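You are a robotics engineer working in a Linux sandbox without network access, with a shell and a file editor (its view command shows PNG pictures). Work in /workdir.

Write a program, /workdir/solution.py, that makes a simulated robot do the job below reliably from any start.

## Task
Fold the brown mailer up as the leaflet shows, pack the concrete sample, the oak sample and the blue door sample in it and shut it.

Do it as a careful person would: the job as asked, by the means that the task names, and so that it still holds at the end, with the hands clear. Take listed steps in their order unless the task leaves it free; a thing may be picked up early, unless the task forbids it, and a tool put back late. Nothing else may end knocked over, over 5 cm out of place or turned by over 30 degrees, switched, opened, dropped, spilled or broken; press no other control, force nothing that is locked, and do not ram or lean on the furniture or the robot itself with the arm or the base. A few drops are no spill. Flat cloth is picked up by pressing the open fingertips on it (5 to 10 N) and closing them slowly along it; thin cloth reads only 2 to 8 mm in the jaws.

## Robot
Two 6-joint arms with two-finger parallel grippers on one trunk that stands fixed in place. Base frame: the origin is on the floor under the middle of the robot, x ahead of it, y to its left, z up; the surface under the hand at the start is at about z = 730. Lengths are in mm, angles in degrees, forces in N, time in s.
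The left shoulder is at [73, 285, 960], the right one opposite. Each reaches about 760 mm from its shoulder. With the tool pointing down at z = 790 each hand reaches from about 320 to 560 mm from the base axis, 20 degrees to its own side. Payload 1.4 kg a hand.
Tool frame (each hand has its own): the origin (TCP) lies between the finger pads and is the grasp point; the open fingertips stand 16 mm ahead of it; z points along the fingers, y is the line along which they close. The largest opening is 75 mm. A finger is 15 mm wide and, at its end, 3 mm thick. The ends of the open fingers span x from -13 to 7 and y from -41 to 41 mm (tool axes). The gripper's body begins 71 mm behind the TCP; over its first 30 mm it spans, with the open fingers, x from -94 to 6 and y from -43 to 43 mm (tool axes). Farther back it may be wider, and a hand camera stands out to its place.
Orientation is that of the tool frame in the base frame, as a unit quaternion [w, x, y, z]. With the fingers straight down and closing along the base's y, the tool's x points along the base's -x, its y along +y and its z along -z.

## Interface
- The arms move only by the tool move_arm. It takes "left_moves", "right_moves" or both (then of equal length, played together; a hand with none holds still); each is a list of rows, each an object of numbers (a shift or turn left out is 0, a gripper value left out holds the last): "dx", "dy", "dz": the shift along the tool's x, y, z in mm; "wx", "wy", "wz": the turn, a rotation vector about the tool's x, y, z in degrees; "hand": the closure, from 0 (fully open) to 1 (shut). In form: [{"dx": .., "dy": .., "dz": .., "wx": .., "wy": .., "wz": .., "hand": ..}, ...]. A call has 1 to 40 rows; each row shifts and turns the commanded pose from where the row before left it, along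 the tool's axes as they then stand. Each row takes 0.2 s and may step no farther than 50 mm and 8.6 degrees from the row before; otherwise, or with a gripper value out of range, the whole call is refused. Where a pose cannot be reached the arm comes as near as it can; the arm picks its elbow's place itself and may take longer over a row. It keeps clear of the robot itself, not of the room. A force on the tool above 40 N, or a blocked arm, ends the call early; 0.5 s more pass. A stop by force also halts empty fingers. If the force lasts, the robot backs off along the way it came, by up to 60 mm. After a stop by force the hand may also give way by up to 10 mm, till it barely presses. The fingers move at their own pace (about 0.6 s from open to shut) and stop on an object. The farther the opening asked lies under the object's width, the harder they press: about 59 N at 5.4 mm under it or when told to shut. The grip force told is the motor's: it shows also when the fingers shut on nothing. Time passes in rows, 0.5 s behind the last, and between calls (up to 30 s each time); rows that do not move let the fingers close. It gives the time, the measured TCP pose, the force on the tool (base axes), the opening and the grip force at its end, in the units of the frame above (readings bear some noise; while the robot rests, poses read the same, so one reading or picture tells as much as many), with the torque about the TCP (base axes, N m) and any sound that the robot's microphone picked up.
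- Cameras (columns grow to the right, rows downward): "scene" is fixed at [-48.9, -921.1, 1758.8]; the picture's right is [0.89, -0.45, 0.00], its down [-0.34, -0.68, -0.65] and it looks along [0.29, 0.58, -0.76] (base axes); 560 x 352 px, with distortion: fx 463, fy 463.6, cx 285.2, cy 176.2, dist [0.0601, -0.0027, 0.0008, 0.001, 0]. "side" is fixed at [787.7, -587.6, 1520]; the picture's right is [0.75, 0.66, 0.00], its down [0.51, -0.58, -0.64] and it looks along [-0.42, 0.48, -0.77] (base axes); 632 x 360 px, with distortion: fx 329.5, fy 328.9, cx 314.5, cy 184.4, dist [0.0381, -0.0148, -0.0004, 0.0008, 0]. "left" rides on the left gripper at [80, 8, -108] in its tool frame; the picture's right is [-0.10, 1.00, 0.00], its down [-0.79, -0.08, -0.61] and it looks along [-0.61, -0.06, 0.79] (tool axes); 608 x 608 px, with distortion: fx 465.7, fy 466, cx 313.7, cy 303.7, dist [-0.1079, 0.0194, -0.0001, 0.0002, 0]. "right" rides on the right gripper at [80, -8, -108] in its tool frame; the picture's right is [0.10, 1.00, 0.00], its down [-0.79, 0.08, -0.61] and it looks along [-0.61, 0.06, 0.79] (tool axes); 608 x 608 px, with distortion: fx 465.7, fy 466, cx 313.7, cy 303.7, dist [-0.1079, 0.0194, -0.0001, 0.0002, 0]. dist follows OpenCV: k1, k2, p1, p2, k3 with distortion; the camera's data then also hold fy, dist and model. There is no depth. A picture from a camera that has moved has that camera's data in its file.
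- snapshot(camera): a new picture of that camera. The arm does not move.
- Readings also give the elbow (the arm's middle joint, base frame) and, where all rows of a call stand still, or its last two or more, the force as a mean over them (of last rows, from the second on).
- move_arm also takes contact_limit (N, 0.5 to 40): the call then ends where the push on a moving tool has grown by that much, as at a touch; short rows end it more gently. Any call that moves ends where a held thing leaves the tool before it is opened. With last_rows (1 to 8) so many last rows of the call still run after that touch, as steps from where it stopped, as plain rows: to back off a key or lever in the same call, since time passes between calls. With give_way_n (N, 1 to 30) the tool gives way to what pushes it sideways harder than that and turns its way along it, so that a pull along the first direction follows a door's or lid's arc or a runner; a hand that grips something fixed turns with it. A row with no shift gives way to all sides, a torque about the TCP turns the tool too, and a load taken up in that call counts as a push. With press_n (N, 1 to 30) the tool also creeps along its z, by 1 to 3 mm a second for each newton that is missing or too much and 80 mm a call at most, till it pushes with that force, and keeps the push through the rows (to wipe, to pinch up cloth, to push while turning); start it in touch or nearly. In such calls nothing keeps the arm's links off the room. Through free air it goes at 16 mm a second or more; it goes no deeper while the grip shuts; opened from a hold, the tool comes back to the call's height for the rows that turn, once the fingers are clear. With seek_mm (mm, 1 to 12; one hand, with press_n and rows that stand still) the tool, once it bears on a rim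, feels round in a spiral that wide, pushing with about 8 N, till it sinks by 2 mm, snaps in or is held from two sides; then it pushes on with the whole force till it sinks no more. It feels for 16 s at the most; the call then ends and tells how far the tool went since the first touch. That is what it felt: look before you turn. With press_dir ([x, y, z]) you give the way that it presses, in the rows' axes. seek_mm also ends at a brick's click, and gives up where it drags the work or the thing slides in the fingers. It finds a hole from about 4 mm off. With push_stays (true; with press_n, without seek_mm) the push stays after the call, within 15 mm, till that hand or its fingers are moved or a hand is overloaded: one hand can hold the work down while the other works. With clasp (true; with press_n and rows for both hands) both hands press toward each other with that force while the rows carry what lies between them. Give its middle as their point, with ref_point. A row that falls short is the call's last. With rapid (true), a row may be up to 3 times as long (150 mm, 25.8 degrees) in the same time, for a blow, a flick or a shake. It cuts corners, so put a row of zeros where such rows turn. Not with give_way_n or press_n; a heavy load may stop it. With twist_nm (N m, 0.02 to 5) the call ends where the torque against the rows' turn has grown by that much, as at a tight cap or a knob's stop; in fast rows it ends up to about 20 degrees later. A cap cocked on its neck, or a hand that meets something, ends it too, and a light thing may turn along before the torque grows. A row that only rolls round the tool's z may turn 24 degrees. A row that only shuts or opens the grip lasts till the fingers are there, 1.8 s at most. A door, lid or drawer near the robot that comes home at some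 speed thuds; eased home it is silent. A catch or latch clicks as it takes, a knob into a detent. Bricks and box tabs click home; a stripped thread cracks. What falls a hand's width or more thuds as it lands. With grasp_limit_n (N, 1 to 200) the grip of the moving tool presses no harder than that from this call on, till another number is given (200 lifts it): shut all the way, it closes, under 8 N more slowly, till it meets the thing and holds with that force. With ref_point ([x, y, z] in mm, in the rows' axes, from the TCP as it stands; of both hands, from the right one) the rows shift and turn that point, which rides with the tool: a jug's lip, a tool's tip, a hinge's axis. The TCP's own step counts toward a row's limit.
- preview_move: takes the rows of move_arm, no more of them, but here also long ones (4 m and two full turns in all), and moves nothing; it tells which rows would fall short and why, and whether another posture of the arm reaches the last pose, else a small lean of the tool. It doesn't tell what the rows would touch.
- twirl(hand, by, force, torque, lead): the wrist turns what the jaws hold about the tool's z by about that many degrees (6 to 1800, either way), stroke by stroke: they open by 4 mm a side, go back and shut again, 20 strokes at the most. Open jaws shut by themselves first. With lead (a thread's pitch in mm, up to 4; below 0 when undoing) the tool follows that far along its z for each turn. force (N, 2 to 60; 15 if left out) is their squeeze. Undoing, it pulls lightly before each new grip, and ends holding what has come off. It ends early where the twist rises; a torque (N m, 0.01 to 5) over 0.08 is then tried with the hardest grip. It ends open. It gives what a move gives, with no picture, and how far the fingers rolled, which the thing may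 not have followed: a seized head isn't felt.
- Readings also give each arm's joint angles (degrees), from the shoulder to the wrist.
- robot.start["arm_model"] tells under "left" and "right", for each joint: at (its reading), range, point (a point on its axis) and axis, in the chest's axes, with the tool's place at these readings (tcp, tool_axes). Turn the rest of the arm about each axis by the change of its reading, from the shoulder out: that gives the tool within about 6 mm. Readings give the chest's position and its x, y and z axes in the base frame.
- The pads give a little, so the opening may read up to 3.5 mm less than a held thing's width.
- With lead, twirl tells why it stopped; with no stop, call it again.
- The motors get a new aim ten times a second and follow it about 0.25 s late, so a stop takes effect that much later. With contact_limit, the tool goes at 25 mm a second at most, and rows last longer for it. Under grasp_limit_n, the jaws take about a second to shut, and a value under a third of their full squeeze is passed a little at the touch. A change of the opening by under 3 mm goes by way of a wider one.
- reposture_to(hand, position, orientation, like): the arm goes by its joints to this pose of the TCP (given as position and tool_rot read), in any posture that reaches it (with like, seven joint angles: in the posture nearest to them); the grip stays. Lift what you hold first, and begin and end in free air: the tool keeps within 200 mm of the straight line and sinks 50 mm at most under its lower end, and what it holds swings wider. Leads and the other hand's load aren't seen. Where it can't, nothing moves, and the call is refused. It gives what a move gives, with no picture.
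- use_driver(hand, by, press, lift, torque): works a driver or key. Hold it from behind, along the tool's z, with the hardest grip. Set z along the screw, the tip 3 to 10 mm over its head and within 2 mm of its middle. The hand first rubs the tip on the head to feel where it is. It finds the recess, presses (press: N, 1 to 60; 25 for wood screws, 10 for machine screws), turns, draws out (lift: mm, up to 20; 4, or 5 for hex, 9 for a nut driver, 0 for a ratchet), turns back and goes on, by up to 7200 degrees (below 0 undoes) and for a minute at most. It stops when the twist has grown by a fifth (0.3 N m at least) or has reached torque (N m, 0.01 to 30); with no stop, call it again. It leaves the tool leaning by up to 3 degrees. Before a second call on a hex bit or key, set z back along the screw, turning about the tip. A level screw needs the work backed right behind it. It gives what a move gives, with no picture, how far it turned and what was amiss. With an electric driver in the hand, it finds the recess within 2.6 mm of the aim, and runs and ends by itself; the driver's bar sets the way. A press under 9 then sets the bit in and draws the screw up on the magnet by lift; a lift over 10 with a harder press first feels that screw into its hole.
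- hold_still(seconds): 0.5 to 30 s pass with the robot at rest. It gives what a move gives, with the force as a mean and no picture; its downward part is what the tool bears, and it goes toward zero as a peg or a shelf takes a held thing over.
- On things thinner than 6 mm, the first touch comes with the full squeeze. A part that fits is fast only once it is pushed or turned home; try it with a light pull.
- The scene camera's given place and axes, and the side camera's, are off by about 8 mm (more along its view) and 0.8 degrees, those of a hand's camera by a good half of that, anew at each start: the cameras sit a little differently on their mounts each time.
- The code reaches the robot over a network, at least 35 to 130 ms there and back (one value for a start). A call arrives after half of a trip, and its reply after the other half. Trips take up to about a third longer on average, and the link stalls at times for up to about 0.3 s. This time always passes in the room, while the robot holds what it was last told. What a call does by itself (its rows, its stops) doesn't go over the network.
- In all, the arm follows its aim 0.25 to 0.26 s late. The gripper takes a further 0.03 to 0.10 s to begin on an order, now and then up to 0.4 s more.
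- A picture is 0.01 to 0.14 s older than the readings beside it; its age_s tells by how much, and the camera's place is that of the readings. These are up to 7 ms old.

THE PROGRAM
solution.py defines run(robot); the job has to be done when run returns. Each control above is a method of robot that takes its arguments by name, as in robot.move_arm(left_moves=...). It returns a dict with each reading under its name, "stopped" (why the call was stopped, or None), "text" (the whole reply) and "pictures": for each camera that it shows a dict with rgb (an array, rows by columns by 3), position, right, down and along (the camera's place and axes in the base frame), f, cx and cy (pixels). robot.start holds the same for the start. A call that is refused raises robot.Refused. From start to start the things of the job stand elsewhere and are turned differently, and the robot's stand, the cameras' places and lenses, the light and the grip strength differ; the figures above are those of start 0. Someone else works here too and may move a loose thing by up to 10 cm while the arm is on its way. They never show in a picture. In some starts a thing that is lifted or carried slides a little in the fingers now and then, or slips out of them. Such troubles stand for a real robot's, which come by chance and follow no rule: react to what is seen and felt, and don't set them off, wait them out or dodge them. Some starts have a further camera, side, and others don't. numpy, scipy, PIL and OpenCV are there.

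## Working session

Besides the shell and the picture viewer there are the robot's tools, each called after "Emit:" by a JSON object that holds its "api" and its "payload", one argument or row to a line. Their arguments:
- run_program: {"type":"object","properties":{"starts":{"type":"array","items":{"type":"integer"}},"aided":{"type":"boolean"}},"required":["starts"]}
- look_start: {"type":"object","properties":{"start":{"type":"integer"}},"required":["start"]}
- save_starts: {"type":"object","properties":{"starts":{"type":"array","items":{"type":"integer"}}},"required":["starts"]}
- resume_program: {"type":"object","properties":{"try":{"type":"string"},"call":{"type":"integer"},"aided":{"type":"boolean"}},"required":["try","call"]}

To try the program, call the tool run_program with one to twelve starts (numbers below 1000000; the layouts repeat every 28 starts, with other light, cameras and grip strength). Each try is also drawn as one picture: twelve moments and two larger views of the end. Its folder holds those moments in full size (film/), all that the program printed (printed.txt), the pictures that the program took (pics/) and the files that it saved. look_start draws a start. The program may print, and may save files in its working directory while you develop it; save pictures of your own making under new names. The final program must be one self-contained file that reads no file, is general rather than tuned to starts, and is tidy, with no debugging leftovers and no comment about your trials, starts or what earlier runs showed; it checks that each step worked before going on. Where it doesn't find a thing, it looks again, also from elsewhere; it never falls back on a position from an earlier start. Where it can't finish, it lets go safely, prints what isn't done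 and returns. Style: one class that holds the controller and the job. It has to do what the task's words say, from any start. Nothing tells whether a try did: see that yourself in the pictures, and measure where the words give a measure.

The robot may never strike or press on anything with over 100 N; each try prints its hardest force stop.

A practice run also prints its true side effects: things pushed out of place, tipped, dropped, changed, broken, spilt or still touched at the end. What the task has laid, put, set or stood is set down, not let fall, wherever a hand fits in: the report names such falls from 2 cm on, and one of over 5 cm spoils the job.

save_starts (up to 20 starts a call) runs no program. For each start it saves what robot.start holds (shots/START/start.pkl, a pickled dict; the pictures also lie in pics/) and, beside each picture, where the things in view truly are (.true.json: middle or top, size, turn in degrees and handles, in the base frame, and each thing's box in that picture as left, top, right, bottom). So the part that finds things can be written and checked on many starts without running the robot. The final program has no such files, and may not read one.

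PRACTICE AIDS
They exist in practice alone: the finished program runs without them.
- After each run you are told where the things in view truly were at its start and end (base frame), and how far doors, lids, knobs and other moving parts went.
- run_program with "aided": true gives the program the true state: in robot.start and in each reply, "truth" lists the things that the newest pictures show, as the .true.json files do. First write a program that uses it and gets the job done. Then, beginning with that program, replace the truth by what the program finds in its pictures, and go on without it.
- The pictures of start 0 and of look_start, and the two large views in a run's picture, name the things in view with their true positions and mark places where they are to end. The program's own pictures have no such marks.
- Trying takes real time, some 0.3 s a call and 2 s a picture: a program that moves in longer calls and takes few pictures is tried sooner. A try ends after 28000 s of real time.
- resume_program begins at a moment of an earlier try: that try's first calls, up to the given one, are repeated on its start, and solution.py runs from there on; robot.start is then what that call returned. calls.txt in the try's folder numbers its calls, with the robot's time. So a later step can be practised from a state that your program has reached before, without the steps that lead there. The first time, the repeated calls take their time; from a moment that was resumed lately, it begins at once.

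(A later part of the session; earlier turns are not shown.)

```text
truly, at the end (base frame, mm): brown mailer middle [396.0, -39.0, 731.0], turned -89.0 degrees; concrete sample middle [389.0, -101.0, 741.0], turned 92.0 degrees; brown mailer inside top [400.0, -39.0, 733.0], turned -89.0 degrees; oak sample middle [391.0, 21.0, 741.0], turned -93.0 degrees; blue door sample middle [390.0, -41.0, 741.0], turned -91.0 degrees; brown mailer left wall top middle [395.0, 61.0, 805.0], turned to 84.0 degrees (shut 90.0, open 0.0); brown mailer left front ear middle [359.0, 61.0, 768.0], turned to 89.5 degrees (shut 90.0, open 0.0); brown mailer left lid wing middle [397.0, 53.0, 775.0], turned to 91.2 degrees (shut 90.0, open 0.0); brown mailer left outer wall middle [395.0, 65.0, 768.0], turned to 89.7 degrees (shut 90.0, open 0.0); brown mailer left inner wall middle [395.0, 58.0, 769.0], turned to 95.4 degrees (shut 90.0, open 0.0); brown mailer right wall top middle [397.0, -139.0, 805.0], turned to 84.1 degrees (shut 90.0, open 0.0); brown mailer lid middle [397.0, -39.0, 802.0], turned to 91.2 degrees (shut 90.0, open 0.0); brown mailer left back ear middle [428.0, 62.0, 766.0], turned to 89.6 degrees (shut 90.0, open 0.0); brown mailer front wall middle [333.0, -39.0, 768.0], turned to 86.5 degrees (shut 90.0, open 0.0); brown mailer right front ear middle [361.0, -139.0, 768.0], turned to 89.5 degrees (shut 90.0, open 0.0); brown mailer tuck flap middle [337.0, -39.0, 767.0], turned to 88.4 degrees (shut 90.0, open 0.0)
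truly, parts that move: brown mailer back wall turns from 90 (shut) to 0 (open) degrees: -0 at the start, -0.1 to 91.1 on the way, 91 at the end; brown mailer left back ear turns from 90 (shut) to 0 (open) degrees: 0 at the start, -3.6 to 155.8 on the way, 89.6 at the end; brown mailer left outer wall turns from 90 (shut) to 0 (open) degrees: 0 at the start, -0.1 to 90.4 on the way, 89.7 at the end; brown mailer front wall turns from 90 (shut) to 0 (open) degrees: 0 at the start, 0 to 147.2 on the way, 86.5 at the end; brown mailer lid turns from 90 (shut) to 0 (open) degrees: -0 at the start, -23 to 91.2 on the way, 91.2 at the end; brown mailer left wall top turns from 90 (shut) to 0 (open) degrees: 0 at the start, -0.8 to 98.8 on the way, 84 at the end; brown mailer right back ear turns from 90 (shut) to 0 (open) degrees: 0 at the start, -1.3 to 155.4 on the way, 89.6 at the end; brown mailer left inner wall turns from 90 (shut) to 0 (open) degrees: 0 at the start, 0 to 111 on the way, 95.4 at the end
The mailer is folded, packed and shut.
t1213 {'back': 91, 'Lbe': 90, 'Lo': 90, 'front': 86, 'lid': 91, 'Lt': 84, 'Rbe': 90, 'Lw': 91, 'Ro': 90, 'Lfe': 90, 'Li': 95, 'Rt': 84, 'Ri': 95, 'Rfe': 90, 'Rw': 90, 'tuck': 88}

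start 38: the program ran to its end; ended at 1196 s after 638 calls; force stops 0; side effects: none; picture: runs/071_start38/film.png
truly, at the start (base frame, mm): brown mailer middle [410.0, -211.0, 731.0], turned -44.0 degrees; concrete sample middle [250.0, 109.0, 738.0], turned -169.0 degrees; brown mailer inside top [413.0, -208.0, 733.0], turned -44.0 degrees; oak sample middle [262.0, 218.0, 738.0], turned 168.0 degrees; blue door sample middle [432.0, 133.0, 738.0], turned -149.0 degrees; brown mailer front wall middle [342.0, -281.0, 731.0], turned to 0.0 degrees (shut 90.0, open 0.0); brown mailer left front ear middle [251.0, -192.0, 731.0], turned to -0.0 degrees (shut 90.0, open 0.0); brown mailer left outer wall middle [309.0, -114.0, 731.0], turned to 0.0 degrees (shut 90.0, open 0.0); brown mailer left wall top middle [281.0, -86.0, 731.0], turned to 0.0 degrees (shut 90.0, open 0.0); brown mailer back wall middle [478.0, -140.0, 731.0], turned to -0.0 degrees (shut 90.0, open 0.0); brown mailer left lid wing middle [459.0, 12.0, 731.0], turned to 0.0 degrees (shut 90.0, open 0.0); brown mailer left back ear middle [385.0, -53.0, 731.0], turned to 0.0 degrees (shut 90.0, open 0.0); brown mailer left inner wall middle [253.0, -59.0, 731.0], turned to 0.0 degrees (shut 90.0, open 0.0); brown mailer right front ear middle [435.0, -369.0, 731.0], turned to -0.0 degrees (shut 90.0, open 0.0); brown mailer right outer wall middle [511.0, -308.0, 731.0], turned to 0.0 degrees (shut 90.0, open 0.0); brown mailer right back ear middle [569.0, -230.0, 731.0], turned to 0.0 degrees (shut 90.0, open 0.0)
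truly, at the end (base frame, mm): brown mailer middle [393.0, -37.0, 731.0], turned -90.0 degrees; concrete sample middle [387.0, -91.0, 741.0], turned -90.0 degrees; brown mailer inside top [397.0, -37.0, 733.0], turned -90.0 degrees; oak sample middle [390.0, 22.0, 741.0], turned -93.0 degrees; blue door sample middle [396.0, -38.0, 741.0], turned -91.0 degrees; brown mailer left wall top middle [393.0, 64.0, 805.0], turned to 82.1 degrees (shut 90.0, open 0.0); brown mailer left front ear middle [357.0, 64.0, 768.0], turned to 89.5 degrees (shut 90.0, open 0.0); brown mailer left lid wing middle [395.0, 56.0, 775.0], turned to 89.2 degrees (shut 90.0, open 0.0); brown mailer left outer wall middle [393.0, 67.0, 768.0], turned to 89.7 degrees (shut 90.0, open 0.0); brown mailer left inner wall middle [393.0, 60.0, 769.0], turned to 97.2 degrees (shut 90.0, open 0.0); brown mailer right wall top middle [392.0, -137.0, 805.0], turned to 83.8 degrees (shut 90.0, open 0.0); brown mailer lid middle [393.0, -37.0, 802.0], turned to 91.2 degrees (shut 90.0, open 0.0); brown mailer left back ear middle [427.0, 63.0, 766.0], turned to 89.6 degrees (shut 90.0, open 0.0); brown mailer front wall middle [329.0, -36.0, 768.0], turned to 86.4 degrees (shut 90.0, open 0.0); brown mailer right front ear middle [356.0, -136.0, 768.0], turned to 89.5 degrees (shut 90.0, open 0.0); brown mailer tuck flap middle [334.0, -36.0, 767.0], turned to 88.4 degrees (shut 90.0, open 0.0)
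truly, parts that move: brown mailer front wall turns from 90 (shut) to 0 (open) degrees: 0 at the start, 0 to 144.8 on the way, 86.4 at the end; brown mailer left front ear turns from 90 (shut) to 0 (open) degrees: -0 at the start, -22.6 to 148.6 on the way, 89.5 at the end; brown mailer left outer wall turns from 90 (shut) to 0 (open) degrees: 0 at the start, -0.1 to 90.3 on the way, 89.7 at the end; brown mailer left wall top turns from 90 (shut) to 0 (open) degrees: 0 at the start, -0.9 to 98.5 on the way, 82.1 at the end; brown mailer back wall turns from 90 (shut) to 0 (open) degrees: -0 at the start, -0.1 to 91.1 on the way, 91 at the end; brown mailer left lid wing turns from 90 (shut) to 0 (open) degrees: 0 at the start, -0.1 to 167.7 on the way, 89.2 at the end; brown mailer left back ear turns from 90 (shut) to 0 (open) degrees: 0 at the start, -3.3 to 154.2 on the way, 89.6 at the end; brown mailer left inner wall turns from 90 (shut) to 0 (open) degrees: 0 at the start, 0 to 111 on the way, 97.2 at the end
While I tried to move the samples out of the blank's way: the fingers missed the concrete sample
The mailer is folded, packed and shut.
t1195 {'Lw': 89, 'Lbe': 90, 'Li': 97, 'Lt': 82, 'Lo': 90, 'front': 86, 'lid': 91, 'Lfe': 90, 'Rfe': 90, 'back': 91, 'tuck': 88, 'Rw': 92, 'Rbe': 90, 'Ro': 90, 'Rt': 84, 'Ri': 96}

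start 40: the program ran to its end; ended at 1149 s after 633 calls; force stops 0; side effects: none; picture: runs/071_start40/film.png
truly, at the start (base frame, mm): brown mailer middle [335.0, -283.0, 731.0], turned -57.0 degrees; concrete sample middle [533.0, 77.0, 738.0], turned 79.0 degrees; brown mailer inside top [338.0, -281.0, 733.0], turned -57.0 degrees; oak sample middle [390.0, 101.0, 738.0], turned 144.0 degrees; blue door sample middle [282.0, 113.0, 738.0], turned 60.0 degrees; brown mailer back wall middle [417.0, -229.0, 731.0], turned to -0.0 degrees (shut 90.0, open 0.0); brown mailer left outer wall middle [259.0, -165.0, 731.0], turned to 0.0 degrees (shut 90.0, open 0.0); brown mailer left back ear middle [347.0, -123.0, 731.0], turned to 0.0 degrees (shut 90.0, open 0.0); brown mailer left wall top middle [237.0, -132.0, 731.0], turned to 0.0 degrees (shut 90.0, open 0.0); brown mailer left lid wing middle [433.0, -77.0, 731.0], turned to 0.0 degrees (shut 90.0, open 0.0); brown mailer front wall middle [253.0, -336.0, 731.0], turned to 0.0 degrees (shut 90.0, open 0.0); brown mailer left front ear middle [184.0, -228.0, 731.0], turned to -0.0 degrees (shut 90.0, open 0.0); brown mailer left inner wall middle [216.0, -99.0, 731.0], turned to 0.0 degrees (shut 90.0, open 0.0); brown mailer lid middle [498.0, -177.0, 731.0], turned to -0.0 degrees (shut 90.0, open 0.0); brown mailer right back ear middle [486.0, -337.0, 731.0], turned to 0.0 degrees (shut 90.0, open 0.0); brown mailer right outer wall middle [411.0, -400.0, 731.0], turned to 0.0 degrees (shut 90.0, open 0.0)
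truly, at the end (base frame, mm): brown mailer middle [393.0, -40.0, 731.0], turned -91.0 degrees; concrete sample middle [385.0, -99.0, 741.0], turned 94.0 degrees; brown mailer inside top [397.0, -40.0, 733.0], turned -91.0 degrees; oak sample middle [389.0, 20.0, 741.0], turned 85.0 degrees; blue door sample middle [391.0, -40.0, 741.0], turned 89.0 degrees; brown mailer left wall top middle [394.0, 61.0, 805.0], turned to 82.9 degrees (shut 90.0, open 0.0); brown mailer left front ear middle [358.0, 61.0, 768.0], turned to 89.5 degrees (shut 90.0, open 0.0); brown mailer right wall top middle [391.0, -140.0, 805.0], turned to 84.2 degrees (shut 90.0, open 0.0); brown mailer left lid wing middle [395.0, 53.0, 775.0], turned to 89.2 degrees (shut 90.0, open 0.0); brown mailer left outer wall middle [394.0, 64.0, 768.0], turned to 89.7 degrees (shut 90.0, open 0.0); brown mailer left inner wall middle [394.0, 57.0, 769.0], turned to 96.5 degrees (shut 90.0, open 0.0); brown mailer lid middle [393.0, -40.0, 802.0], turned to 91.2 degrees (shut 90.0, open 0.0); brown mailer left back ear middle [428.0, 60.0, 766.0], turned to 89.6 degrees (shut 90.0, open 0.0); brown mailer right front ear middle [355.0, -139.0, 768.0], turned to 89.5 degrees (shut 90.0, open 0.0); brown mailer front wall middle [329.0, -38.0, 768.0], turned to 86.5 degrees (shut 90.0, open 0.0); brown mailer tuck flap middle [334.0, -39.0, 767.0], turned to 88.4 degrees (shut 90.0, open 0.0)
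truly, parts that move: brown mailer back wall turns from 90 (shut) to 0 (open) degrees: -0 at the start, -0 to 91.1 on the way, 91 at the end; brown mailer left outer wall turns from 90 (shut) to 0 (open) degrees: 0 at the start, -0.1 to 90.4 on the way, 89.7 at the end; brown mailer left back ear turns from 90 (shut) to 0 (open) degrees: 0 at the start, -3.8 to 155.7 on the way, 89.6 at the end; brown mailer left wall top turns from 90 (shut) to 0 (open) degrees: 0 at the start, -0.7 to 98.7 on the way, 82.9 at the end; brown mailer left lid wing turns from 90 (shut) to 0 (open) degrees: 0 at the start, -0.1 to 170.6 on the way, 89.2 at the end; brown mailer front wall turns from 90 (shut) to 0 (open) degrees: 0 at the start, 0 to 145.9 on the way, 86.5 at the end; brown mailer left front ear turns from 90 (shut) to 0 (open) degrees: -0 at the start, -25.7 to 150.9 on the way, 89.5 at the end; brown mailer left inner wall turns from 90 (shut) to 0 (open) degrees: 0 at the start, 0 to 111.9 on the way, 96.5 at the end
The mailer is folded, packed and shut.
t1148 {'Lw': 89, 'Lbe': 90, 'Li': 96, 'Lt': 83, 'Lo': 90, 'front': 86, 'Lfe': 90, 'Rfe': 90, 'back': 91, 'Ro': 90, 'lid': 91, 'tuck': 88, 'Rbe': 90, 'Rw': 90, 'Rt': 84, 'Ri': 95}

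start 54: the program ran to its end; ended at 1075 s after 573 calls; force stops 0; side effects: none; picture: runs/071_start54/film.png
truly, at the start (base frame, mm): brown mailer middle [552.0, -143.0, 731.0], turned 121.0 degrees; concrete sample middle [390.0, 152.0, 738.0], turned 87.0 degrees; brown mailer inside top [548.0, -145.0, 733.0], turned 121.0 degrees; oak sample middle [463.0, 336.0, 738.0], turned 80.0 degrees; blue door sample middle [572.0, 264.0, 738.0], turned 74.0 degrees; brown mailer right lid wing middle [324.0, -139.0, 731.0], turned to 0.0 degrees (shut 90.0, open 0.0); brown mailer right back ear middle [404.0, -82.0, 731.0], turned to 0.0 degrees (shut 90.0, open 0.0); soap pump flange middle [370.0, 525.0, 760.0], turned -90.0 degrees; spout bush middle [350.0, 425.0, 747.0], turned -90.0 degrees; brown mailer right wall top middle [460.0, 12.0, 731.0], turned to 0.0 degrees (shut 90.0, open 0.0); brown mailer right outer wall middle [481.0, -22.0, 731.0], turned to 0.0 degrees (shut 90.0, open 0.0); brown mailer lid middle [385.0, -242.0, 731.0], turned to 0.0 degrees (shut 90.0, open 0.0); soap pump middle [440.0, 525.0, 778.0], turned -90.0 degrees; brown mailer right inner wall middle [440.0, 46.0, 731.0], turned to 0.0 degrees (shut 90.0, open 0.0); brown mailer back wall middle [467.0, -193.0, 731.0], turned to -0.0 degrees (shut 90.0, open 0.0); brown mailer tuck flap middle [305.0, -289.0, 731.0], turned to -0.0 degrees (shut 90.0, open 0.0)
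truly, at the end (base frame, mm): brown mailer middle [386.0, -38.0, 731.0], turned -90.0 degrees; concrete sample middle [383.0, -99.0, 741.0], turned 94.0 degrees; oak sample middle [377.0, 21.0, 741.0], turned 89.0 degrees; blue door sample middle [377.0, -39.0, 741.0], turned 90.0 degrees; brown mailer left wall top middle [386.0, 62.0, 805.0], turned to 82.7 degrees (shut 90.0, open 0.0); brown mailer left front ear middle [350.0, 62.0, 768.0], turned to 89.5 degrees (shut 90.0, open 0.0); brown mailer right wall top middle [387.0, -138.0, 805.0], turned to 87.6 degrees (shut 90.0, open 0.0); brown mailer left lid wing middle [387.0, 55.0, 775.0], turned to 89.2 degrees (shut 90.0, open 0.0); brown mailer left outer wall middle [386.0, 66.0, 768.0], turned to 89.7 degrees (shut 90.0, open 0.0); brown mailer left inner wall middle [386.0, 59.0, 769.0], turned to 96.7 degrees (shut 90.0, open 0.0); brown mailer lid middle [387.0, -38.0, 802.0], turned to 91.2 degrees (shut 90.0, open 0.0); brown mailer left back ear middle [419.0, 62.0, 766.0], turned to 89.6 degrees (shut 90.0, open 0.0); brown mailer right front ear middle [351.0, -138.0, 768.0], turned to 89.5 degrees (shut 90.0, open 0.0); brown mailer front wall middle [323.0, -38.0, 768.0], turned to 86.3 degrees (shut 90.0, open 0.0); brown mailer tuck flap middle [327.0, -38.0, 767.0], turned to 88.4 degrees (shut 90.0, open 0.0); brown mailer right outer wall middle [387.0, -141.0, 768.0], turned to 89.6 degrees (shut 90.0, open 0.0)
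truly, parts that move: brown mailer right lid wing turns from 90 (shut) to 0 (open) degrees: 0 at the start, 0 to 172 on the way, 91.4 at the end; brown mailer right back ear turns from 90 (shut) to 0 (open) degrees: 0 at the start, -1.3 to 153.5 on the way, 89.6 at the end; brown mailer right wall top turns from 90 (shut) to 0 (open) degrees: 0 at the start, -0.4 to 99.2 on the way, 87.6 at the end; brown mailer right outer wall turns from 90 (shut) to 0 (open) degrees: 0 at the start, -0.1 to 90.3 on the way, 89.6 at the end; brown mailer lid turns from 90 (shut) to 0 (open) degrees: 0 at the start, -21.5 to 91.2 on the way, 91.2 at the end; brown mailer right inner wall turns from 90 (shut) to 0 (open) degrees: 0 at the start, 0 to 107.1 on the way, 91.8 at the end; brown mailer back wall turns from 90 (shut) to 0 (open) degrees: -0 at the start, -0.1 to 91.1 on the way, 91 at the end; brown mailer tuck flap turns from 90 (shut) to 0 (open) degrees: -0 at the start, -0 to 119.2 on the way, 88.4 at the end
The mailer is folded, packed and shut.
t1075 {'Rw': 91, 'Rbe': 90, 'Rt': 88, 'Ro': 90, 'lid': 91, 'Ri': 92, 'back': 91, 'tuck': 88, 'Rfe': 90, 'Lw': 89, 'Lbe': 90, 'front': 86, 'Lo': 90, 'Lt': 83, 'Li': 97, 'Lfe': 90}

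start 52: the program ran to its end; ended at 1120 s after 617 calls; force stops 0; side effects: none; picture: runs/071_start52/film.png
truly, at the start (base frame, mm): brown mailer middle [351.0, -189.0, 731.0], turned -125.0 degrees; concrete sample middle [359.0, 166.0, 738.0], turned 85.0 degrees; brown mailer inside top [354.0, -191.0, 733.0], turned -125.0 degrees; oak sample middle [511.0, 124.0, 738.0], turned -42.0 degrees; blue door sample middle [333.0, 278.0, 738.0], turned -90.0 degrees; brown mailer front wall middle [271.0, -132.0, 731.0], turned to 0.0 degrees (shut 90.0, open 0.0); brown mailer left front ear middle [346.0, -29.0, 731.0], turned to -0.0 degrees (shut 90.0, open 0.0); brown mailer left outer wall middle [432.0, -74.0, 731.0], turned to 0.0 degrees (shut 90.0, open 0.0); soap nozzle middle [411.0, 361.0, 742.0], turned 80.0 degrees; spout trim ring middle [320.0, 375.0, 736.0], turned -90.0 degrees; brown mailer left wall top middle [455.0, -42.0, 731.0], turned to 0.0 degrees (shut 90.0, open 0.0); brown mailer right front ear middle [199.0, -237.0, 731.0], turned to -0.0 degrees (shut 90.0, open 0.0); swivel spout middle [459.0, 437.0, 842.0], turned 50.0 degrees; spout bush middle [250.0, 375.0, 747.0], turned -90.0 degrees; brown mailer back wall middle [431.0, -245.0, 731.0], turned to -0.0 degrees (shut 90.0, open 0.0); brown mailer right outer wall middle [270.0, -303.0, 731.0], turned to -0.0 degrees (shut 90.0, open 0.0)
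truly, at the end (base frame, mm): brown mailer middle [390.0, -43.0, 731.0], turned -89.0 degrees; concrete sample middle [390.0, -102.0, 741.0], turned 96.0 degrees; brown mailer inside top [394.0, -43.0, 733.0], turned -89.0 degrees; oak sample middle [388.0, 19.0, 741.0], turned -94.0 degrees; blue door sample middle [383.0, -42.0, 741.0], turned -91.0 degrees; brown mailer left wall top middle [389.0, 58.0, 805.0], turned to 83.4 degrees (shut 90.0, open 0.0); brown mailer left front ear middle [353.0, 57.0, 768.0], turned to 89.5 degrees (shut 90.0, open 0.0); brown mailer left lid wing middle [390.0, 50.0, 775.0], turned to 89.3 degrees (shut 90.0, open 0.0); brown mailer right wall top middle [391.0, -143.0, 805.0], turned to 85.3 degrees (shut 90.0, open 0.0); brown mailer left outer wall middle [389.0, 61.0, 768.0], turned to 89.7 degrees (shut 90.0, open 0.0); brown mailer left inner wall middle [389.0, 54.0, 769.0], turned to 96.0 degrees (shut 90.0, open 0.0); brown mailer lid middle [390.0, -43.0, 802.0], turned to 91.2 degrees (shut 90.0, open 0.0); brown mailer left back ear middle [422.0, 58.0, 766.0], turned to 89.6 degrees (shut 90.0, open 0.0); brown mailer right front ear middle [355.0, -143.0, 768.0], turned to 89.5 degrees (shut 90.0, open 0.0); brown mailer front wall middle [326.0, -43.0, 768.0], turned to 86.3 degrees (shut 90.0, open 0.0); brown mailer tuck flap middle [331.0, -43.0, 767.0], turned to 88.4 degrees (shut 90.0, open 0.0)
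truly, parts that move: brown mailer front wall turns from 90 (shut) to 0 (open) degrees: 0 at the start, -0.1 to 144.9 on the way, 86.3 at the end; brown mailer left front ear turns from 90 (shut) to 0 (open) degrees: -0 at the start, -23 to 148.8 on the way, 89.5 at the end; brown mailer left outer wall turns from 90 (shut) to 0 (open) degrees: 0 at the start, -0.2 to 90.3 on the way, 89.7 at the end; brown mailer left wall top turns from 90 (shut) to 0 (open) degrees: 0 at the start, -0.8 to 97.8 on the way, 83.4 at the end; brown mailer right front ear turns from 90 (shut) to 0 (open) degrees: -0 at the start, -23 to 151.6 on the way, 89.5 at the end; brown mailer back wall turns from 90 (shut) to 0 (open) degrees: -0 at the start, -0 to 91.1 on the way, 91 at the end; brown mailer right outer wall turns from 90 (shut) to 0 (open) degrees: -0 at the start, -0.1 to 90.3 on the way, 89.6 at the end; brown mailer left inner wall turns from 90 (shut) to 0 (open) degrees: 0 at the start, 0 to 110.6 on the way, 96 at the end
The mailer is folded, packed and shut.
t1120 {'Lfe': 90, 'Li': 96, 'Lt': 83, 'Lo': 90, 'Ro': 90, 'Rt': 85, 'Ri': 94, 'Rbe': 90, 'Rfe': 90, 'back': 91, 'front': 86, 'Rw': 91, 'Lbe': 90, 'Lw': 89, 'lid': 91, 'tuck': 88}

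start 55: the program ran to its end; ended at 1363 s after 723 calls; force stops 1, the hardest at 40 N; side effects: none; picture: runs/071_start55/film.png
truly, at the start (base frame, mm): brown mailer middle [351.0, -55.0, 731.0], turned -109.0 degrees; concrete sample middle [277.0, 188.0, 738.0], turned 74.0 degrees; brown mailer inside top [355.0, -57.0, 733.0], turned -109.0 degrees; oak sample middle [433.0, 278.0, 738.0], turned 119.0 degrees; blue door sample middle [617.0, 131.0, 738.0], turned 152.0 degrees; brown mailer front wall middle [259.0, -24.0, 731.0], turned to 0.0 degrees (shut 90.0, open 0.0); brown mailer right outer wall middle [306.0, -188.0, 731.0], turned to -0.0 degrees (shut 90.0, open 0.0); brown mailer right front ear middle [219.0, -145.0, 731.0], turned to -0.0 degrees (shut 90.0, open 0.0); brown mailer back wall middle [444.0, -87.0, 731.0], turned to -0.0 degrees (shut 90.0, open 0.0); brown mailer right wall top middle [294.0, -226.0, 731.0], turned to 0.0 degrees (shut 90.0, open 0.0); brown mailer right back ear middle [402.0, -207.0, 731.0], turned to 0.0 degrees (shut 90.0, open 0.0); brown mailer right inner wall middle [281.0, -263.0, 731.0], turned to 0.0 degrees (shut 90.0, open 0.0); brown mailer left front ear middle [301.0, 97.0, 731.0], turned to -0.0 degrees (shut 90.0, open 0.0); brown mailer left outer wall middle [396.0, 77.0, 731.0], turned to 0.0 degrees (shut 90.0, open 0.0); brown mailer left back ear middle [484.0, 35.0, 731.0], turned to 0.0 degrees (shut 90.0, open 0.0); brown mailer left wall top middle [409.0, 115.0, 731.0], turned to 0.0 degrees (shut 90.0, open 0.0)
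truly, at the end (base frame, mm): brown mailer middle [390.0, -40.0, 731.0], turned -91.0 degrees; concrete sample middle [387.0, -99.0, 741.0], turned 94.0 degrees; brown mailer inside top [394.0, -40.0, 733.0], turned -91.0 degrees; oak sample middle [392.0, 21.0, 741.0], turned 85.0 degrees; blue door sample middle [384.0, -40.0, 741.0], turned 90.0 degrees; brown mailer left wall top middle [392.0, 60.0, 805.0], turned to 83.5 degrees (shut 90.0, open 0.0); brown mailer left front ear middle [356.0, 61.0, 768.0], turned to 89.5 degrees (shut 90.0, open 0.0); brown mailer left lid wing middle [393.0, 52.0, 775.0], turned to 89.2 degrees (shut 90.0, open 0.0); brown mailer right wall top middle [387.0, -140.0, 805.0], turned to 85.7 degrees (shut 90.0, open 0.0); brown mailer left outer wall middle [392.0, 64.0, 768.0], turned to 89.7 degrees (shut 90.0, open 0.0); brown mailer left inner wall middle [392.0, 56.0, 769.0], turned to 95.9 degrees (shut 90.0, open 0.0); brown mailer lid middle [390.0, -40.0, 802.0], turned to 91.2 degrees (shut 90.0, open 0.0); brown mailer left back ear middle [425.0, 59.0, 766.0], turned to 89.6 degrees (shut 90.0, open 0.0); brown mailer front wall middle [326.0, -38.0, 768.0], turned to 86.5 degrees (shut 90.0, open 0.0); brown mailer right front ear middle [352.0, -139.0, 768.0], turned to 89.5 degrees (shut 90.0, open 0.0); brown mailer tuck flap middle [331.0, -39.0, 767.0], turned to 88.4 degrees (shut 90.0, open 0.0)
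truly, parts that move: brown mailer front wall turns from 90 (shut) to 0 (open) degrees: 0 at the start, 0 to 145.7 on the way, 86.5 at the end; brown mailer right outer wall turns from 90 (shut) to 0 (open) degrees: -0 at the start, -0.1 to 90.3 on the way, 89.6 at the end; brown mailer right front ear turns from 90 (shut) to 0 (open) degrees: -0 at the start, -25.1 to 151 on the way, 89.5 at the end; brown mailer back wall turns from 90 (shut) to 0 (open) degrees: -0 at the start, -0.1 to 91.1 on the way, 91 at the end; brown mailer right wall top turns from 90 (shut) to 0 (open) degrees: 0 at the start, -0.1 to 99.1 on the way, 85.7 at the end; brown mailer right back ear turns from 90 (shut) to 0 (open) degrees: 0 at the start, -1.3 to 155.1 on the way, 89.6 at the end; brown mailer right inner wall turns from 90 (shut) to 0 (open) degrees: 0 at the start, -0.1 to 109.5 on the way, 93.7 at the end; brown mailer left front ear turns from 90 (shut) to 0 (open) degrees: -0 at the start, -25.1 to 150.8 on the way, 89.5 at the end
While I tried to move the samples out of the blank's way: stopped in row 8 (left hand): the held thing left the tool; the commanded pose is now the measured one
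While I tried to move the mailer: stopped in row 28 (right hand): the force on the tool passed its limit at 40 N (the readings are from after the stop); the commanded pose is now the measured one
While I tried to pack the samples: stopped in row 7 (left hand): the held thing left the tool; the commanded pose is now the measured one
While I tried to pack the samples: stopped in row 8 (left hand): the held thing left the tool; the commanded pose is now the measured one
While I tried to pack the samples: the fingers missed the oak sample
The mailer is folded, packed and shut.
t1362 {'front': 86, 'Ro': 90, 'Rfe': 90, 'back': 91, 'Rt': 86, 'Rbe': 90, 'Ri': 94, 'Lo': 90, 'Lfe': 90, 'Lbe': 90, 'lid': 91, 'Lt': 84, 'Li': 96, 'Lw': 89, 'Rw': 92, 'tuck': 88}

start 57: the program ran to its end; ended at 1141 s after 618 calls; force stops 0; side effects: none; picture: runs/071_start57/film.png
truly, at the start (base frame, mm): brown mailer middle [300.0, -241.0, 731.0], turned -83.0 degrees; concrete sample middle [301.0, 103.0, 738.0], turned 117.0 degrees; brown mailer inside top [304.0, -241.0, 733.0], turned -83.0 degrees; oak sample middle [421.0, 29.0, 738.0], turned 101.0 degrees; blue door sample middle [414.0, 224.0, 738.0], turned 171.0 degrees; swivel spout middle [459.0, 387.0, 842.0], turned 50.0 degrees; soap pump middle [340.0, 425.0, 778.0], turned -90.0 degrees; soap pump flange middle [270.0, 425.0, 760.0], turned -90.0 degrees; spout bush middle [250.0, 325.0, 747.0], turned -90.0 degrees; spout trim ring middle [320.0, 325.0, 736.0], turned -90.0 degrees; soap nozzle middle [411.0, 311.0, 742.0], turned 80.0 degrees; brown mailer left outer wall middle [283.0, -102.0, 731.0], turned to 0.0 degrees (shut 90.0, open 0.0); brown mailer left front ear middle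 [189.0, -126.0, 731.0], turned to 0.0 degrees (shut 90.0, open 0.0); brown mailer left wall top middle [278.0, -63.0, 731.0], turned to 0.0 degrees (shut 90.0, open 0.0); brown mailer front wall middle [203.0, -253.0, 731.0], turned to -0.0 degrees (shut 90.0, open 0.0); brown mailer left back ear middle [381.0, -103.0, 731.0], turned to 0.0 degrees (shut 90.0, open 0.0)
truly, at the end (base frame, mm): brown mailer middle [391.0, -42.0, 731.0], turned -90.0 degrees; concrete sample middle [379.0, -103.0, 741.0], turned 88.0 degrees; brown mailer inside top [395.0, -42.0, 733.0], turned -90.0 degrees; oak sample middle [387.0, 20.0, 741.0], turned 85.0 degrees; blue door sample middle [384.0, -43.0, 741.0], turned -90.0 degrees; brown mailer left wall top middle [390.0, 58.0, 805.0], turned to 82.9 degrees (shut 90.0, open 0.0); brown mailer left front ear middle [355.0, 58.0, 768.0], turned to 89.5 degrees (shut 90.0, open 0.0); brown mailer left lid wing middle [392.0, 50.0, 775.0], turned to 89.2 degrees (shut 90.0, open 0.0); brown mailer left outer wall middle [390.0, 61.0, 768.0], turned to 89.7 degrees (shut 90.0, open 0.0); brown mailer right wall top middle [391.0, -142.0, 805.0], turned to 85.6 degrees (shut 90.0, open 0.0); brown mailer left inner wall middle [390.0, 54.0, 769.0], turned to 96.5 degrees (shut 90.0, open 0.0); brown mailer lid middle [391.0, -42.0, 802.0], turned to 91.2 degrees (shut 90.0, open 0.0); brown mailer left back ear middle [424.0, 58.0, 766.0], turned to 89.6 degrees (shut 90.0, open 0.0); brown mailer right front ear middle [355.0, -142.0, 768.0], turned to 89.5 degrees (shut 90.0, open 0.0); brown mailer front wall middle [327.0, -42.0, 768.0], turned to 86.8 degrees (shut 90.0, open 0.0); brown mailer tuck flap middle [332.0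, -42.0, 767.0], turned to 88.4 degrees (shut 90.0, open 0.0)
truly, parts that move: brown mailer left outer wall turns from 90 (shut) to 0 (open) degrees: 0 at the start, -0.3 to 90.3 on the way, 89.7 at the end; brown mailer left front ear turns from 90 (shut) to 0 (open) degrees: 0 at the start, -27.9 to 151.1 on the way, 89.5 at the end; brown mailer left wall top turns from 90 (shut) to 0 (open) degrees: 0 at the start, -0.9 to 99.1 on the way, 82.9 at the end; brown mailer front wall turns from 90 (shut) to 0 (open) degrees: -0 at the start, -0.1 to 147.2 on the way, 86.8 at the end; brown mailer left back ear turns from 90 (shut) to 0 (open) degrees: 0 at the start, -3.7 to 154.9 on the way, 89.6 at the end; brown mailer right outer wall turns from 90 (shut) to 0 (open) degrees: 0 at the start, -0.1 to 90.3 on the way, 89.6 at the end; brown mailer right front ear turns from 90 (shut) to 0 (open) degrees: 0 at the start, -27.9 to 151.3 on the way, 89.5 at the end; brown mailer right wall top turns from 90 (shut) to 0 (open) degrees: 0 at the start, 0 to 99.2 on the way, 85.6 at the end
The mailer is folded, packed and shut.
t1141 {'Ro': 90, 'Rfe': 90, 'front': 87, 'Rt': 86, 'Rbe': 90, 'back': 91, 'Li': 96, 'Ri': 94, 'Lt': 83, 'Lo': 90, 'Lbe': 90, 'Lfe': 90, 'Lw': 89, 'lid': 91, 'tuck': 88, 'Rw': 91}

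start 58: the program ran to its end; ended at 1071 s after 584 calls; force stops 0; side effects: none; picture: runs/071_start58/film.png
truly, at the start (base frame, mm): brown mailer middle [371.0, -163.0, 731.0], turned -134.0 degrees; concrete sample middle [338.0, 134.0, 738.0], turned -70.0 degrees; brown mailer inside top [374.0, -166.0, 733.0], turned -134.0 degrees; oak sample middle [457.0, 250.0, 738.0], turned 119.0 degrees; blue door sample middle [453.0, 146.0, 738.0], turned -57.0 degrees; brown mailer front wall middle [300.0, -95.0, 731.0], turned to 0.0 degrees (shut 90.0, open 0.0); soap nozzle middle [411.0, 361.0, 742.0], turned 80.0 degrees; brown mailer right front ear middle [213.0, -188.0, 731.0], turned to -0.0 degrees (shut 90.0, open 0.0); spout trim ring middle [320.0, 375.0, 736.0], turned -90.0 degrees; brown mailer right outer wall middle [274.0, -264.0, 731.0], turned to -0.0 degrees (shut 90.0, open 0.0); swivel spout middle [459.0, 437.0, 842.0], turned 50.0 degrees; spout bush middle [250.0, 375.0, 747.0], turned -90.0 degrees; brown mailer left front ear middle [390.0, -4.0, 731.0], turned to -0.0 degrees (shut 90.0, open 0.0); brown mailer right wall top middle [246.0, -293.0, 731.0], turned to 0.0 degrees (shut 90.0, open 0.0); brown mailer back wall middle [441.0, -231.0, 731.0], turned to -0.0 degrees (shut 90.0, open 0.0); brown mailer right back ear middle [352.0, -322.0, 731.0], turned to 0.0 degrees (shut 90.0, open 0.0)
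truly, at the end (base frame, mm): brown mailer middle [393.0, -43.0, 731.0], turned -91.0 degrees; concrete sample middle [389.0, -102.0, 741.0], turned -89.0 degrees; brown mailer inside top [397.0, -43.0, 733.0], turned -91.0 degrees; oak sample middle [394.0, 14.0, 741.0], turned 83.0 degrees; blue door sample middle [393.0, -44.0, 741.0], turned -92.0 degrees; brown mailer left wall top middle [394.0, 57.0, 805.0], turned to 82.2 degrees (shut 90.0, open 0.0); brown mailer left front ear middle [358.0, 57.0, 768.0], turned to 89.5 degrees (shut 90.0, open 0.0); brown mailer right wall top middle [391.0, -143.0, 805.0], turned to 83.0 degrees (shut 90.0, open 0.0); brown mailer left lid wing middle [396.0, 49.0, 775.0], turned to 89.2 degrees (shut 90.0, open 0.0); brown mailer left outer wall middle [395.0, 60.0, 768.0], turned to 89.7 degrees (shut 90.0, open 0.0); brown mailer left inner wall middle [394.0, 53.0, 769.0], turned to 97.2 degrees (shut 90.0, open 0.0); brown mailer lid middle [393.0, -43.0, 802.0], turned to 91.2 degrees (shut 90.0, open 0.0); brown mailer right front ear middle [355.0, -143.0, 768.0], turned to 89.5 degrees (shut 90.0, open 0.0); brown mailer left back ear middle [428.0, 56.0, 766.0], turned to 89.6 degrees (shut 90.0, open 0.0); brown mailer front wall middle [329.0, -42.0, 768.0], turned to 86.3 degrees (shut 90.0, open 0.0); brown mailer tuck flap middle [334.0, -42.0, 767.0], turned to 88.4 degrees (shut 90.0, open 0.0)
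truly, parts that move: brown mailer front wall turns from 90 (shut) to 0 (open) degrees: 0 at the start, 0 to 145.2 on the way, 86.3 at the end; brown mailer right front ear turns from 90 (shut) to 0 (open) degrees: -0 at the start, -23.6 to 148.5 on the way, 89.5 at the end; brown mailer right outer wall turns from 90 (shut) to 0 (open) degrees: -0 at the start, -0.1 to 90.3 on the way, 89.7 at the end; brown mailer left front ear turns from 90 (shut) to 0 (open) degrees: -0 at the start, -23.6 to 150.7 on the way, 89.5 at the end; brown mailer right wall top turns from 90 (shut) to 0 (open) degrees: 0 at the start, -0.1 to 97.7 on the way, 83 at the end; brown mailer back wall turns from 90 (shut) to 0 (open) degrees: -0 at the start, -0 to 91.1 on the way, 91 at the end; brown mailer right back ear turns from 90 (shut) to 0 (open) degrees: 0 at the start, -1.2 to 154.6 on the way, 89.6 at the end; brown mailer left inner wall turns from 90 (shut) to 0 (open) degrees: 0 at the start, 0 to 111.3 on the way, 97.2 at the end
The mailer is folded, packed and shut.
t1071 {'Lfe': 90, 'Li': 97, 'Lt': 82, 'Rt': 83, 'Ro': 90, 'Ri': 96, 'Rbe': 90, 'Rfe': 90, 'Rw': 91, 'back': 91, 'front': 86, 'Lo': 90, 'Lbe': 90, 'lid': 91, 'Lw': 89, 'tuck': 88}

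start 59: the program ran to its end; ended at 1155 s after 615 calls; force stops 0; side effects: none; picture: runs/071_start59/film.png
truly, at the start (base frame, mm): brown mailer middle [388.0, -143.0, 731.0], turned -88.0 degrees; concrete sample middle [453.0, 296.0, 738.0], turned 178.0 degrees; brown mailer inside top [392.0, -142.0, 733.0], turned -88.0 degrees; oak sample middle [617.0, 293.0, 738.0], turned -176.0 degrees; blue door sample middle [530.0, 110.0, 738.0], turned -57.0 degrees; soap pump flange middle [370.0, 525.0, 760.0], turned -90.0 degrees; spout bush middle [350.0, 425.0, 747.0], turned -90.0 degrees; brown mailer front wall middle [290.0, -145.0, 731.0], turned to 0.0 degrees (shut 90.0, open 0.0); brown mailer left front ear middle [287.0, -18.0, 731.0], turned to -0.0 degrees (shut 90.0, open 0.0); soap pump middle [440.0, 525.0, 778.0], turned -90.0 degrees; brown mailer left outer wall middle [383.0, -3.0, 731.0], turned to 0.0 degrees (shut 90.0, open 0.0); spout trim ring middle [420.0, 425.0, 736.0], turned -90.0 degrees; brown mailer left wall top middle [382.0, 37.0, 731.0], turned to 0.0 degrees (shut 90.0, open 0.0); swivel spout middle [559.0, 487.0, 842.0], turned 50.0 degrees; brown mailer right front ear middle [295.0, -273.0, 731.0], turned to -0.0 degrees (shut 90.0, open 0.0); brown mailer left inner wall middle [381.0, 77.0, 731.0], turned to 0.0 degrees (shut 90.0, open 0.0)
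truly, at the end (base frame, mm): brown mailer middle [387.0, -42.0, 731.0], turned -90.0 degrees; concrete sample middle [386.0, -102.0, 741.0], turned -86.0 degrees; brown mailer inside top [391.0, -42.0, 733.0], turned -90.0 degrees; oak sample middle [389.0, 19.0, 741.0], turned 86.0 degrees; blue door sample middle [384.0, -43.0, 741.0], turned -90.0 degrees; brown mailer left wall top middle [388.0, 58.0, 805.0], turned to 82.5 degrees (shut 90.0, open 0.0); brown mailer left front ear middle [352.0, 58.0, 768.0], turned to 89.5 degrees (shut 90.0, open 0.0); brown mailer right wall top middle [387.0, -143.0, 805.0], turned to 84.5 degrees (shut 90.0, open 0.0); brown mailer left lid wing middle [389.0, 50.0, 775.0], turned to 89.7 degrees (shut 90.0, open 0.0); brown mailer left outer wall middle [388.0, 61.0, 768.0], turned to 89.7 degrees (shut 90.0, open 0.0); brown mailer left inner wall middle [388.0, 54.0, 769.0], turned to 96.9 degrees (shut 90.0, open 0.0); brown mailer lid middle [387.0, -42.0, 802.0], turned to 91.2 degrees (shut 90.0, open 0.0); brown mailer right front ear middle [351.0, -142.0, 768.0], turned to 89.5 degrees (shut 90.0, open 0.0); brown mailer left back ear middle [421.0, 58.0, 766.0], turned to 89.6 degrees (shut 90.0, open 0.0); brown mailer front wall middle [323.0, -42.0, 768.0], turned to 86.4 degrees (shut 90.0, open 0.0); brown mailer right outer wall middle [387.0, -146.0, 768.0], turned to 89.7 degrees (shut 90.0, open 0.0)
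truly, parts that move: brown mailer front wall turns from 90 (shut) to 0 (open) degrees: 0 at the start, 0 to 146.2 on the way, 86.4 at the end; brown mailer left front ear turns from 90 (shut) to 0 (open) degrees: -0 at the start, -26.7 to 151.9 on the way, 89.5 at the end; brown mailer left outer wall turns from 90 (shut) to 0 (open) degrees: 0 at the start, -0.1 to 90.3 on the way, 89.7 at the end; brown mailer left wall top turns from 90 (shut) to 0 (open) degrees: 0 at the start, -0.9 to 98.4 on the way, 82.5 at the end; brown mailer right front ear turns from 90 (shut) to 0 (open) degrees: -0 at the start, -26.7 to 152.7 on the way, 89.5 at the end; brown mailer left inner wall turns from 90 (shut) to 0 (open) degrees: 0 at the start, 0 to 110.5 on the way, 96.9 at the end; brown mailer right wall top turns from 90 (shut) to 0 (open) degrees: 0 at the start, 0 to 99.3 on the way, 84.5 at the end; brown mailer right outer wall turns from 90 (shut) to 0 (open) degrees: -0 at the start, -0.7 to 90.3 on the way, 89.7 at the end
While I tried to pack the samples: the fingers missed the oak sample
The mailer is folded, packed and shut.
t1155 {'Rfe': 90, 'Rt': 84, 'Ro': 90, 'Ri': 95, 'front': 86, 'Li': 97, 'Lt': 82, 'Lfe': 90, 'Lo': 90, 'Rbe': 90, 'Lbe': 90, 'back': 91, 'Lw': 90, 'lid': 91, 'Rw': 91, 'tuck': 88}

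start 60: the program ran to its end; ended at 1110 s after 613 calls; force stops 1, the hardest at 40 N; side effects: none; picture: runs/071_start60/film.png
truly, at the start (base frame, mm): brown mailer middle [307.0, -159.0, 731.0], turned -109.0 degrees; concrete sample middle [397.0, 180.0, 738.0], turned 155.0 degrees; brown mailer inside top [311.0, -161.0, 733.0], turned -109.0 degrees; oak sample middle [273.0, 120.0, 738.0], turned 178.0 degrees; blue door sample middle [256.0, 253.0, 738.0], turned -64.0 degrees; brown mailer left inner wall middle [377.0, 48.0, 731.0], turned to 0.0 degrees (shut 90.0, open 0.0); brown mailer left outer wall middle [352.0, -27.0, 731.0], turned to 0.0 degrees (shut 90.0, open 0.0); brown mailer front wall middle [214.0, -128.0, 731.0], turned to 0.0 degrees (shut 90.0, open 0.0); brown mailer left wall top middle [365.0, 11.0, 731.0], turned to 0.0 degrees (shut 90.0, open 0.0); brown mailer back wall middle [400.0, -191.0, 731.0], turned to -0.0 degrees (shut 90.0, open 0.0); brown mailer left front ear middle [256.0, -7.0, 731.0], turned to -0.0 degrees (shut 90.0, open 0.0); brown mailer left back ear middle [439.0, -70.0, 731.0], turned to 0.0 degrees (shut 90.0, open 0.0); brown mailer right outer wall middle [262.0, -292.0, 731.0], turned to -0.0 degrees (shut 90.0, open 0.0); brown mailer right front ear middle [174.0, -249.0, 731.0], turned to -0.0 degrees (shut 90.0, open 0.0); brown mailer right back ear middle [357.0, -311.0, 731.0], turned to 0.0 degrees (shut 90.0, open 0.0); spout bush middle [250.0, 375.0, 747.0], turned -90.0 degrees
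truly, at the end (base frame, mm): brown mailer middle [391.0, -39.0, 731.0], turned -90.0 degrees; concrete sample middle [394.0, -98.0, 741.0], turned 94.0 degrees; brown mailer inside top [395.0, -39.0, 733.0], turned -90.0 degrees; oak sample middle [389.0, 21.0, 741.0], turned -92.0 degrees; brown mailer left wall top middle [391.0, 61.0, 805.0], turned to 82.6 degrees (shut 90.0, open 0.0); brown mailer left front ear middle [354.0, 61.0, 769.0], turned to 89.5 degrees (shut 90.0, open 0.0); brown mailer left lid wing middle [392.0, 54.0, 775.0], turned to 89.2 degrees (shut 90.0, open 0.0); brown mailer left outer wall middle [391.0, 65.0, 768.0], turned to 89.7 degrees (shut 90.0, open 0.0); brown mailer left inner wall middle [391.0, 58.0, 769.0], turned to 96.8 degrees (shut 90.0, open 0.0); brown mailer right wall top middle [391.0, -139.0, 805.0], turned to 83.1 degrees (shut 90.0, open 0.0); brown mailer lid middle [391.0, -39.0, 802.0], turned to 91.2 degrees (shut 90.0, open 0.0); brown mailer left back ear middle [424.0, 61.0, 766.0], turned to 89.6 degrees (shut 90.0, open 0.0); brown mailer right front ear middle [355.0, -139.0, 769.0], turned to 89.5 degrees (shut 90.0, open 0.0); brown mailer front wall middle [327.0, -39.0, 768.0], turned to 86.0 degrees (shut 90.0, open 0.0); brown mailer tuck flap middle [332.0, -39.0, 767.0], turned to 88.4 degrees (shut 90.0, open 0.0); brown mailer right outer wall middle [391.0, -142.0, 768.0], turned to 89.7 degrees (shut 90.0, open 0.0)
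truly, parts that move: brown mailer left inner wall turns from 90 (shut) to 0 (open) degrees: 0 at the start, 0 to 110.9 on the way, 96.8 at the end; brown mailer left outer wall turns from 90 (shut) to 0 (open) degrees: 0 at the start, -0.1 to 90.3 on the way, 89.7 at the end; brown mailer front wall turns from 90 (shut) to 0 (open) degrees: 0 at the start, 0 to 145.2 on the way, 86 at the end; brown mailer left wall top turns from 90 (shut) to 0 (open) degrees: 0 at the start, -0.9 to 98.1 on the way, 82.6 at the end; brown mailer back wall turns from 90 (shut) to 0 (open) degrees: -0 at the start, -0 to 91.1 on the way, 91 at the end; brown mailer left front ear turns from 90 (shut) to 0 (open) degrees: -0 at the start, -23.7 to 150.5 on the way, 89.5 at the end; brown mailer left back ear turns from 90 (shut) to 0 (open) degrees: 0 at the start, -3.6 to 154.1 on the way, 89.6 at the end; brown mailer right outer wall turns from 90 (shut) to 0 (open) degrees: -0 at the start, -0.1 to 90.3 on the way, 89.7 at the end
While I tried to move the mailer: stopped in row 24 (left hand): the force on the tool passed its limit at 40 N (the readings are from after the stop); the commanded pose is now the measured one
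The mailer is folded, packed and shut.
t1110 {'Li': 97, 'Lt': 83, 'Lfe': 90, 'Lo': 90, 'Ro': 90, 'Rt': 83, 'Lbe': 90, 'Ri': 96, 'Rbe': 90, 'Rfe': 90, 'back': 91, 'Rw': 91, 'front': 86, 'Lw': 89, 'lid': 91, 'tuck': 88}
```

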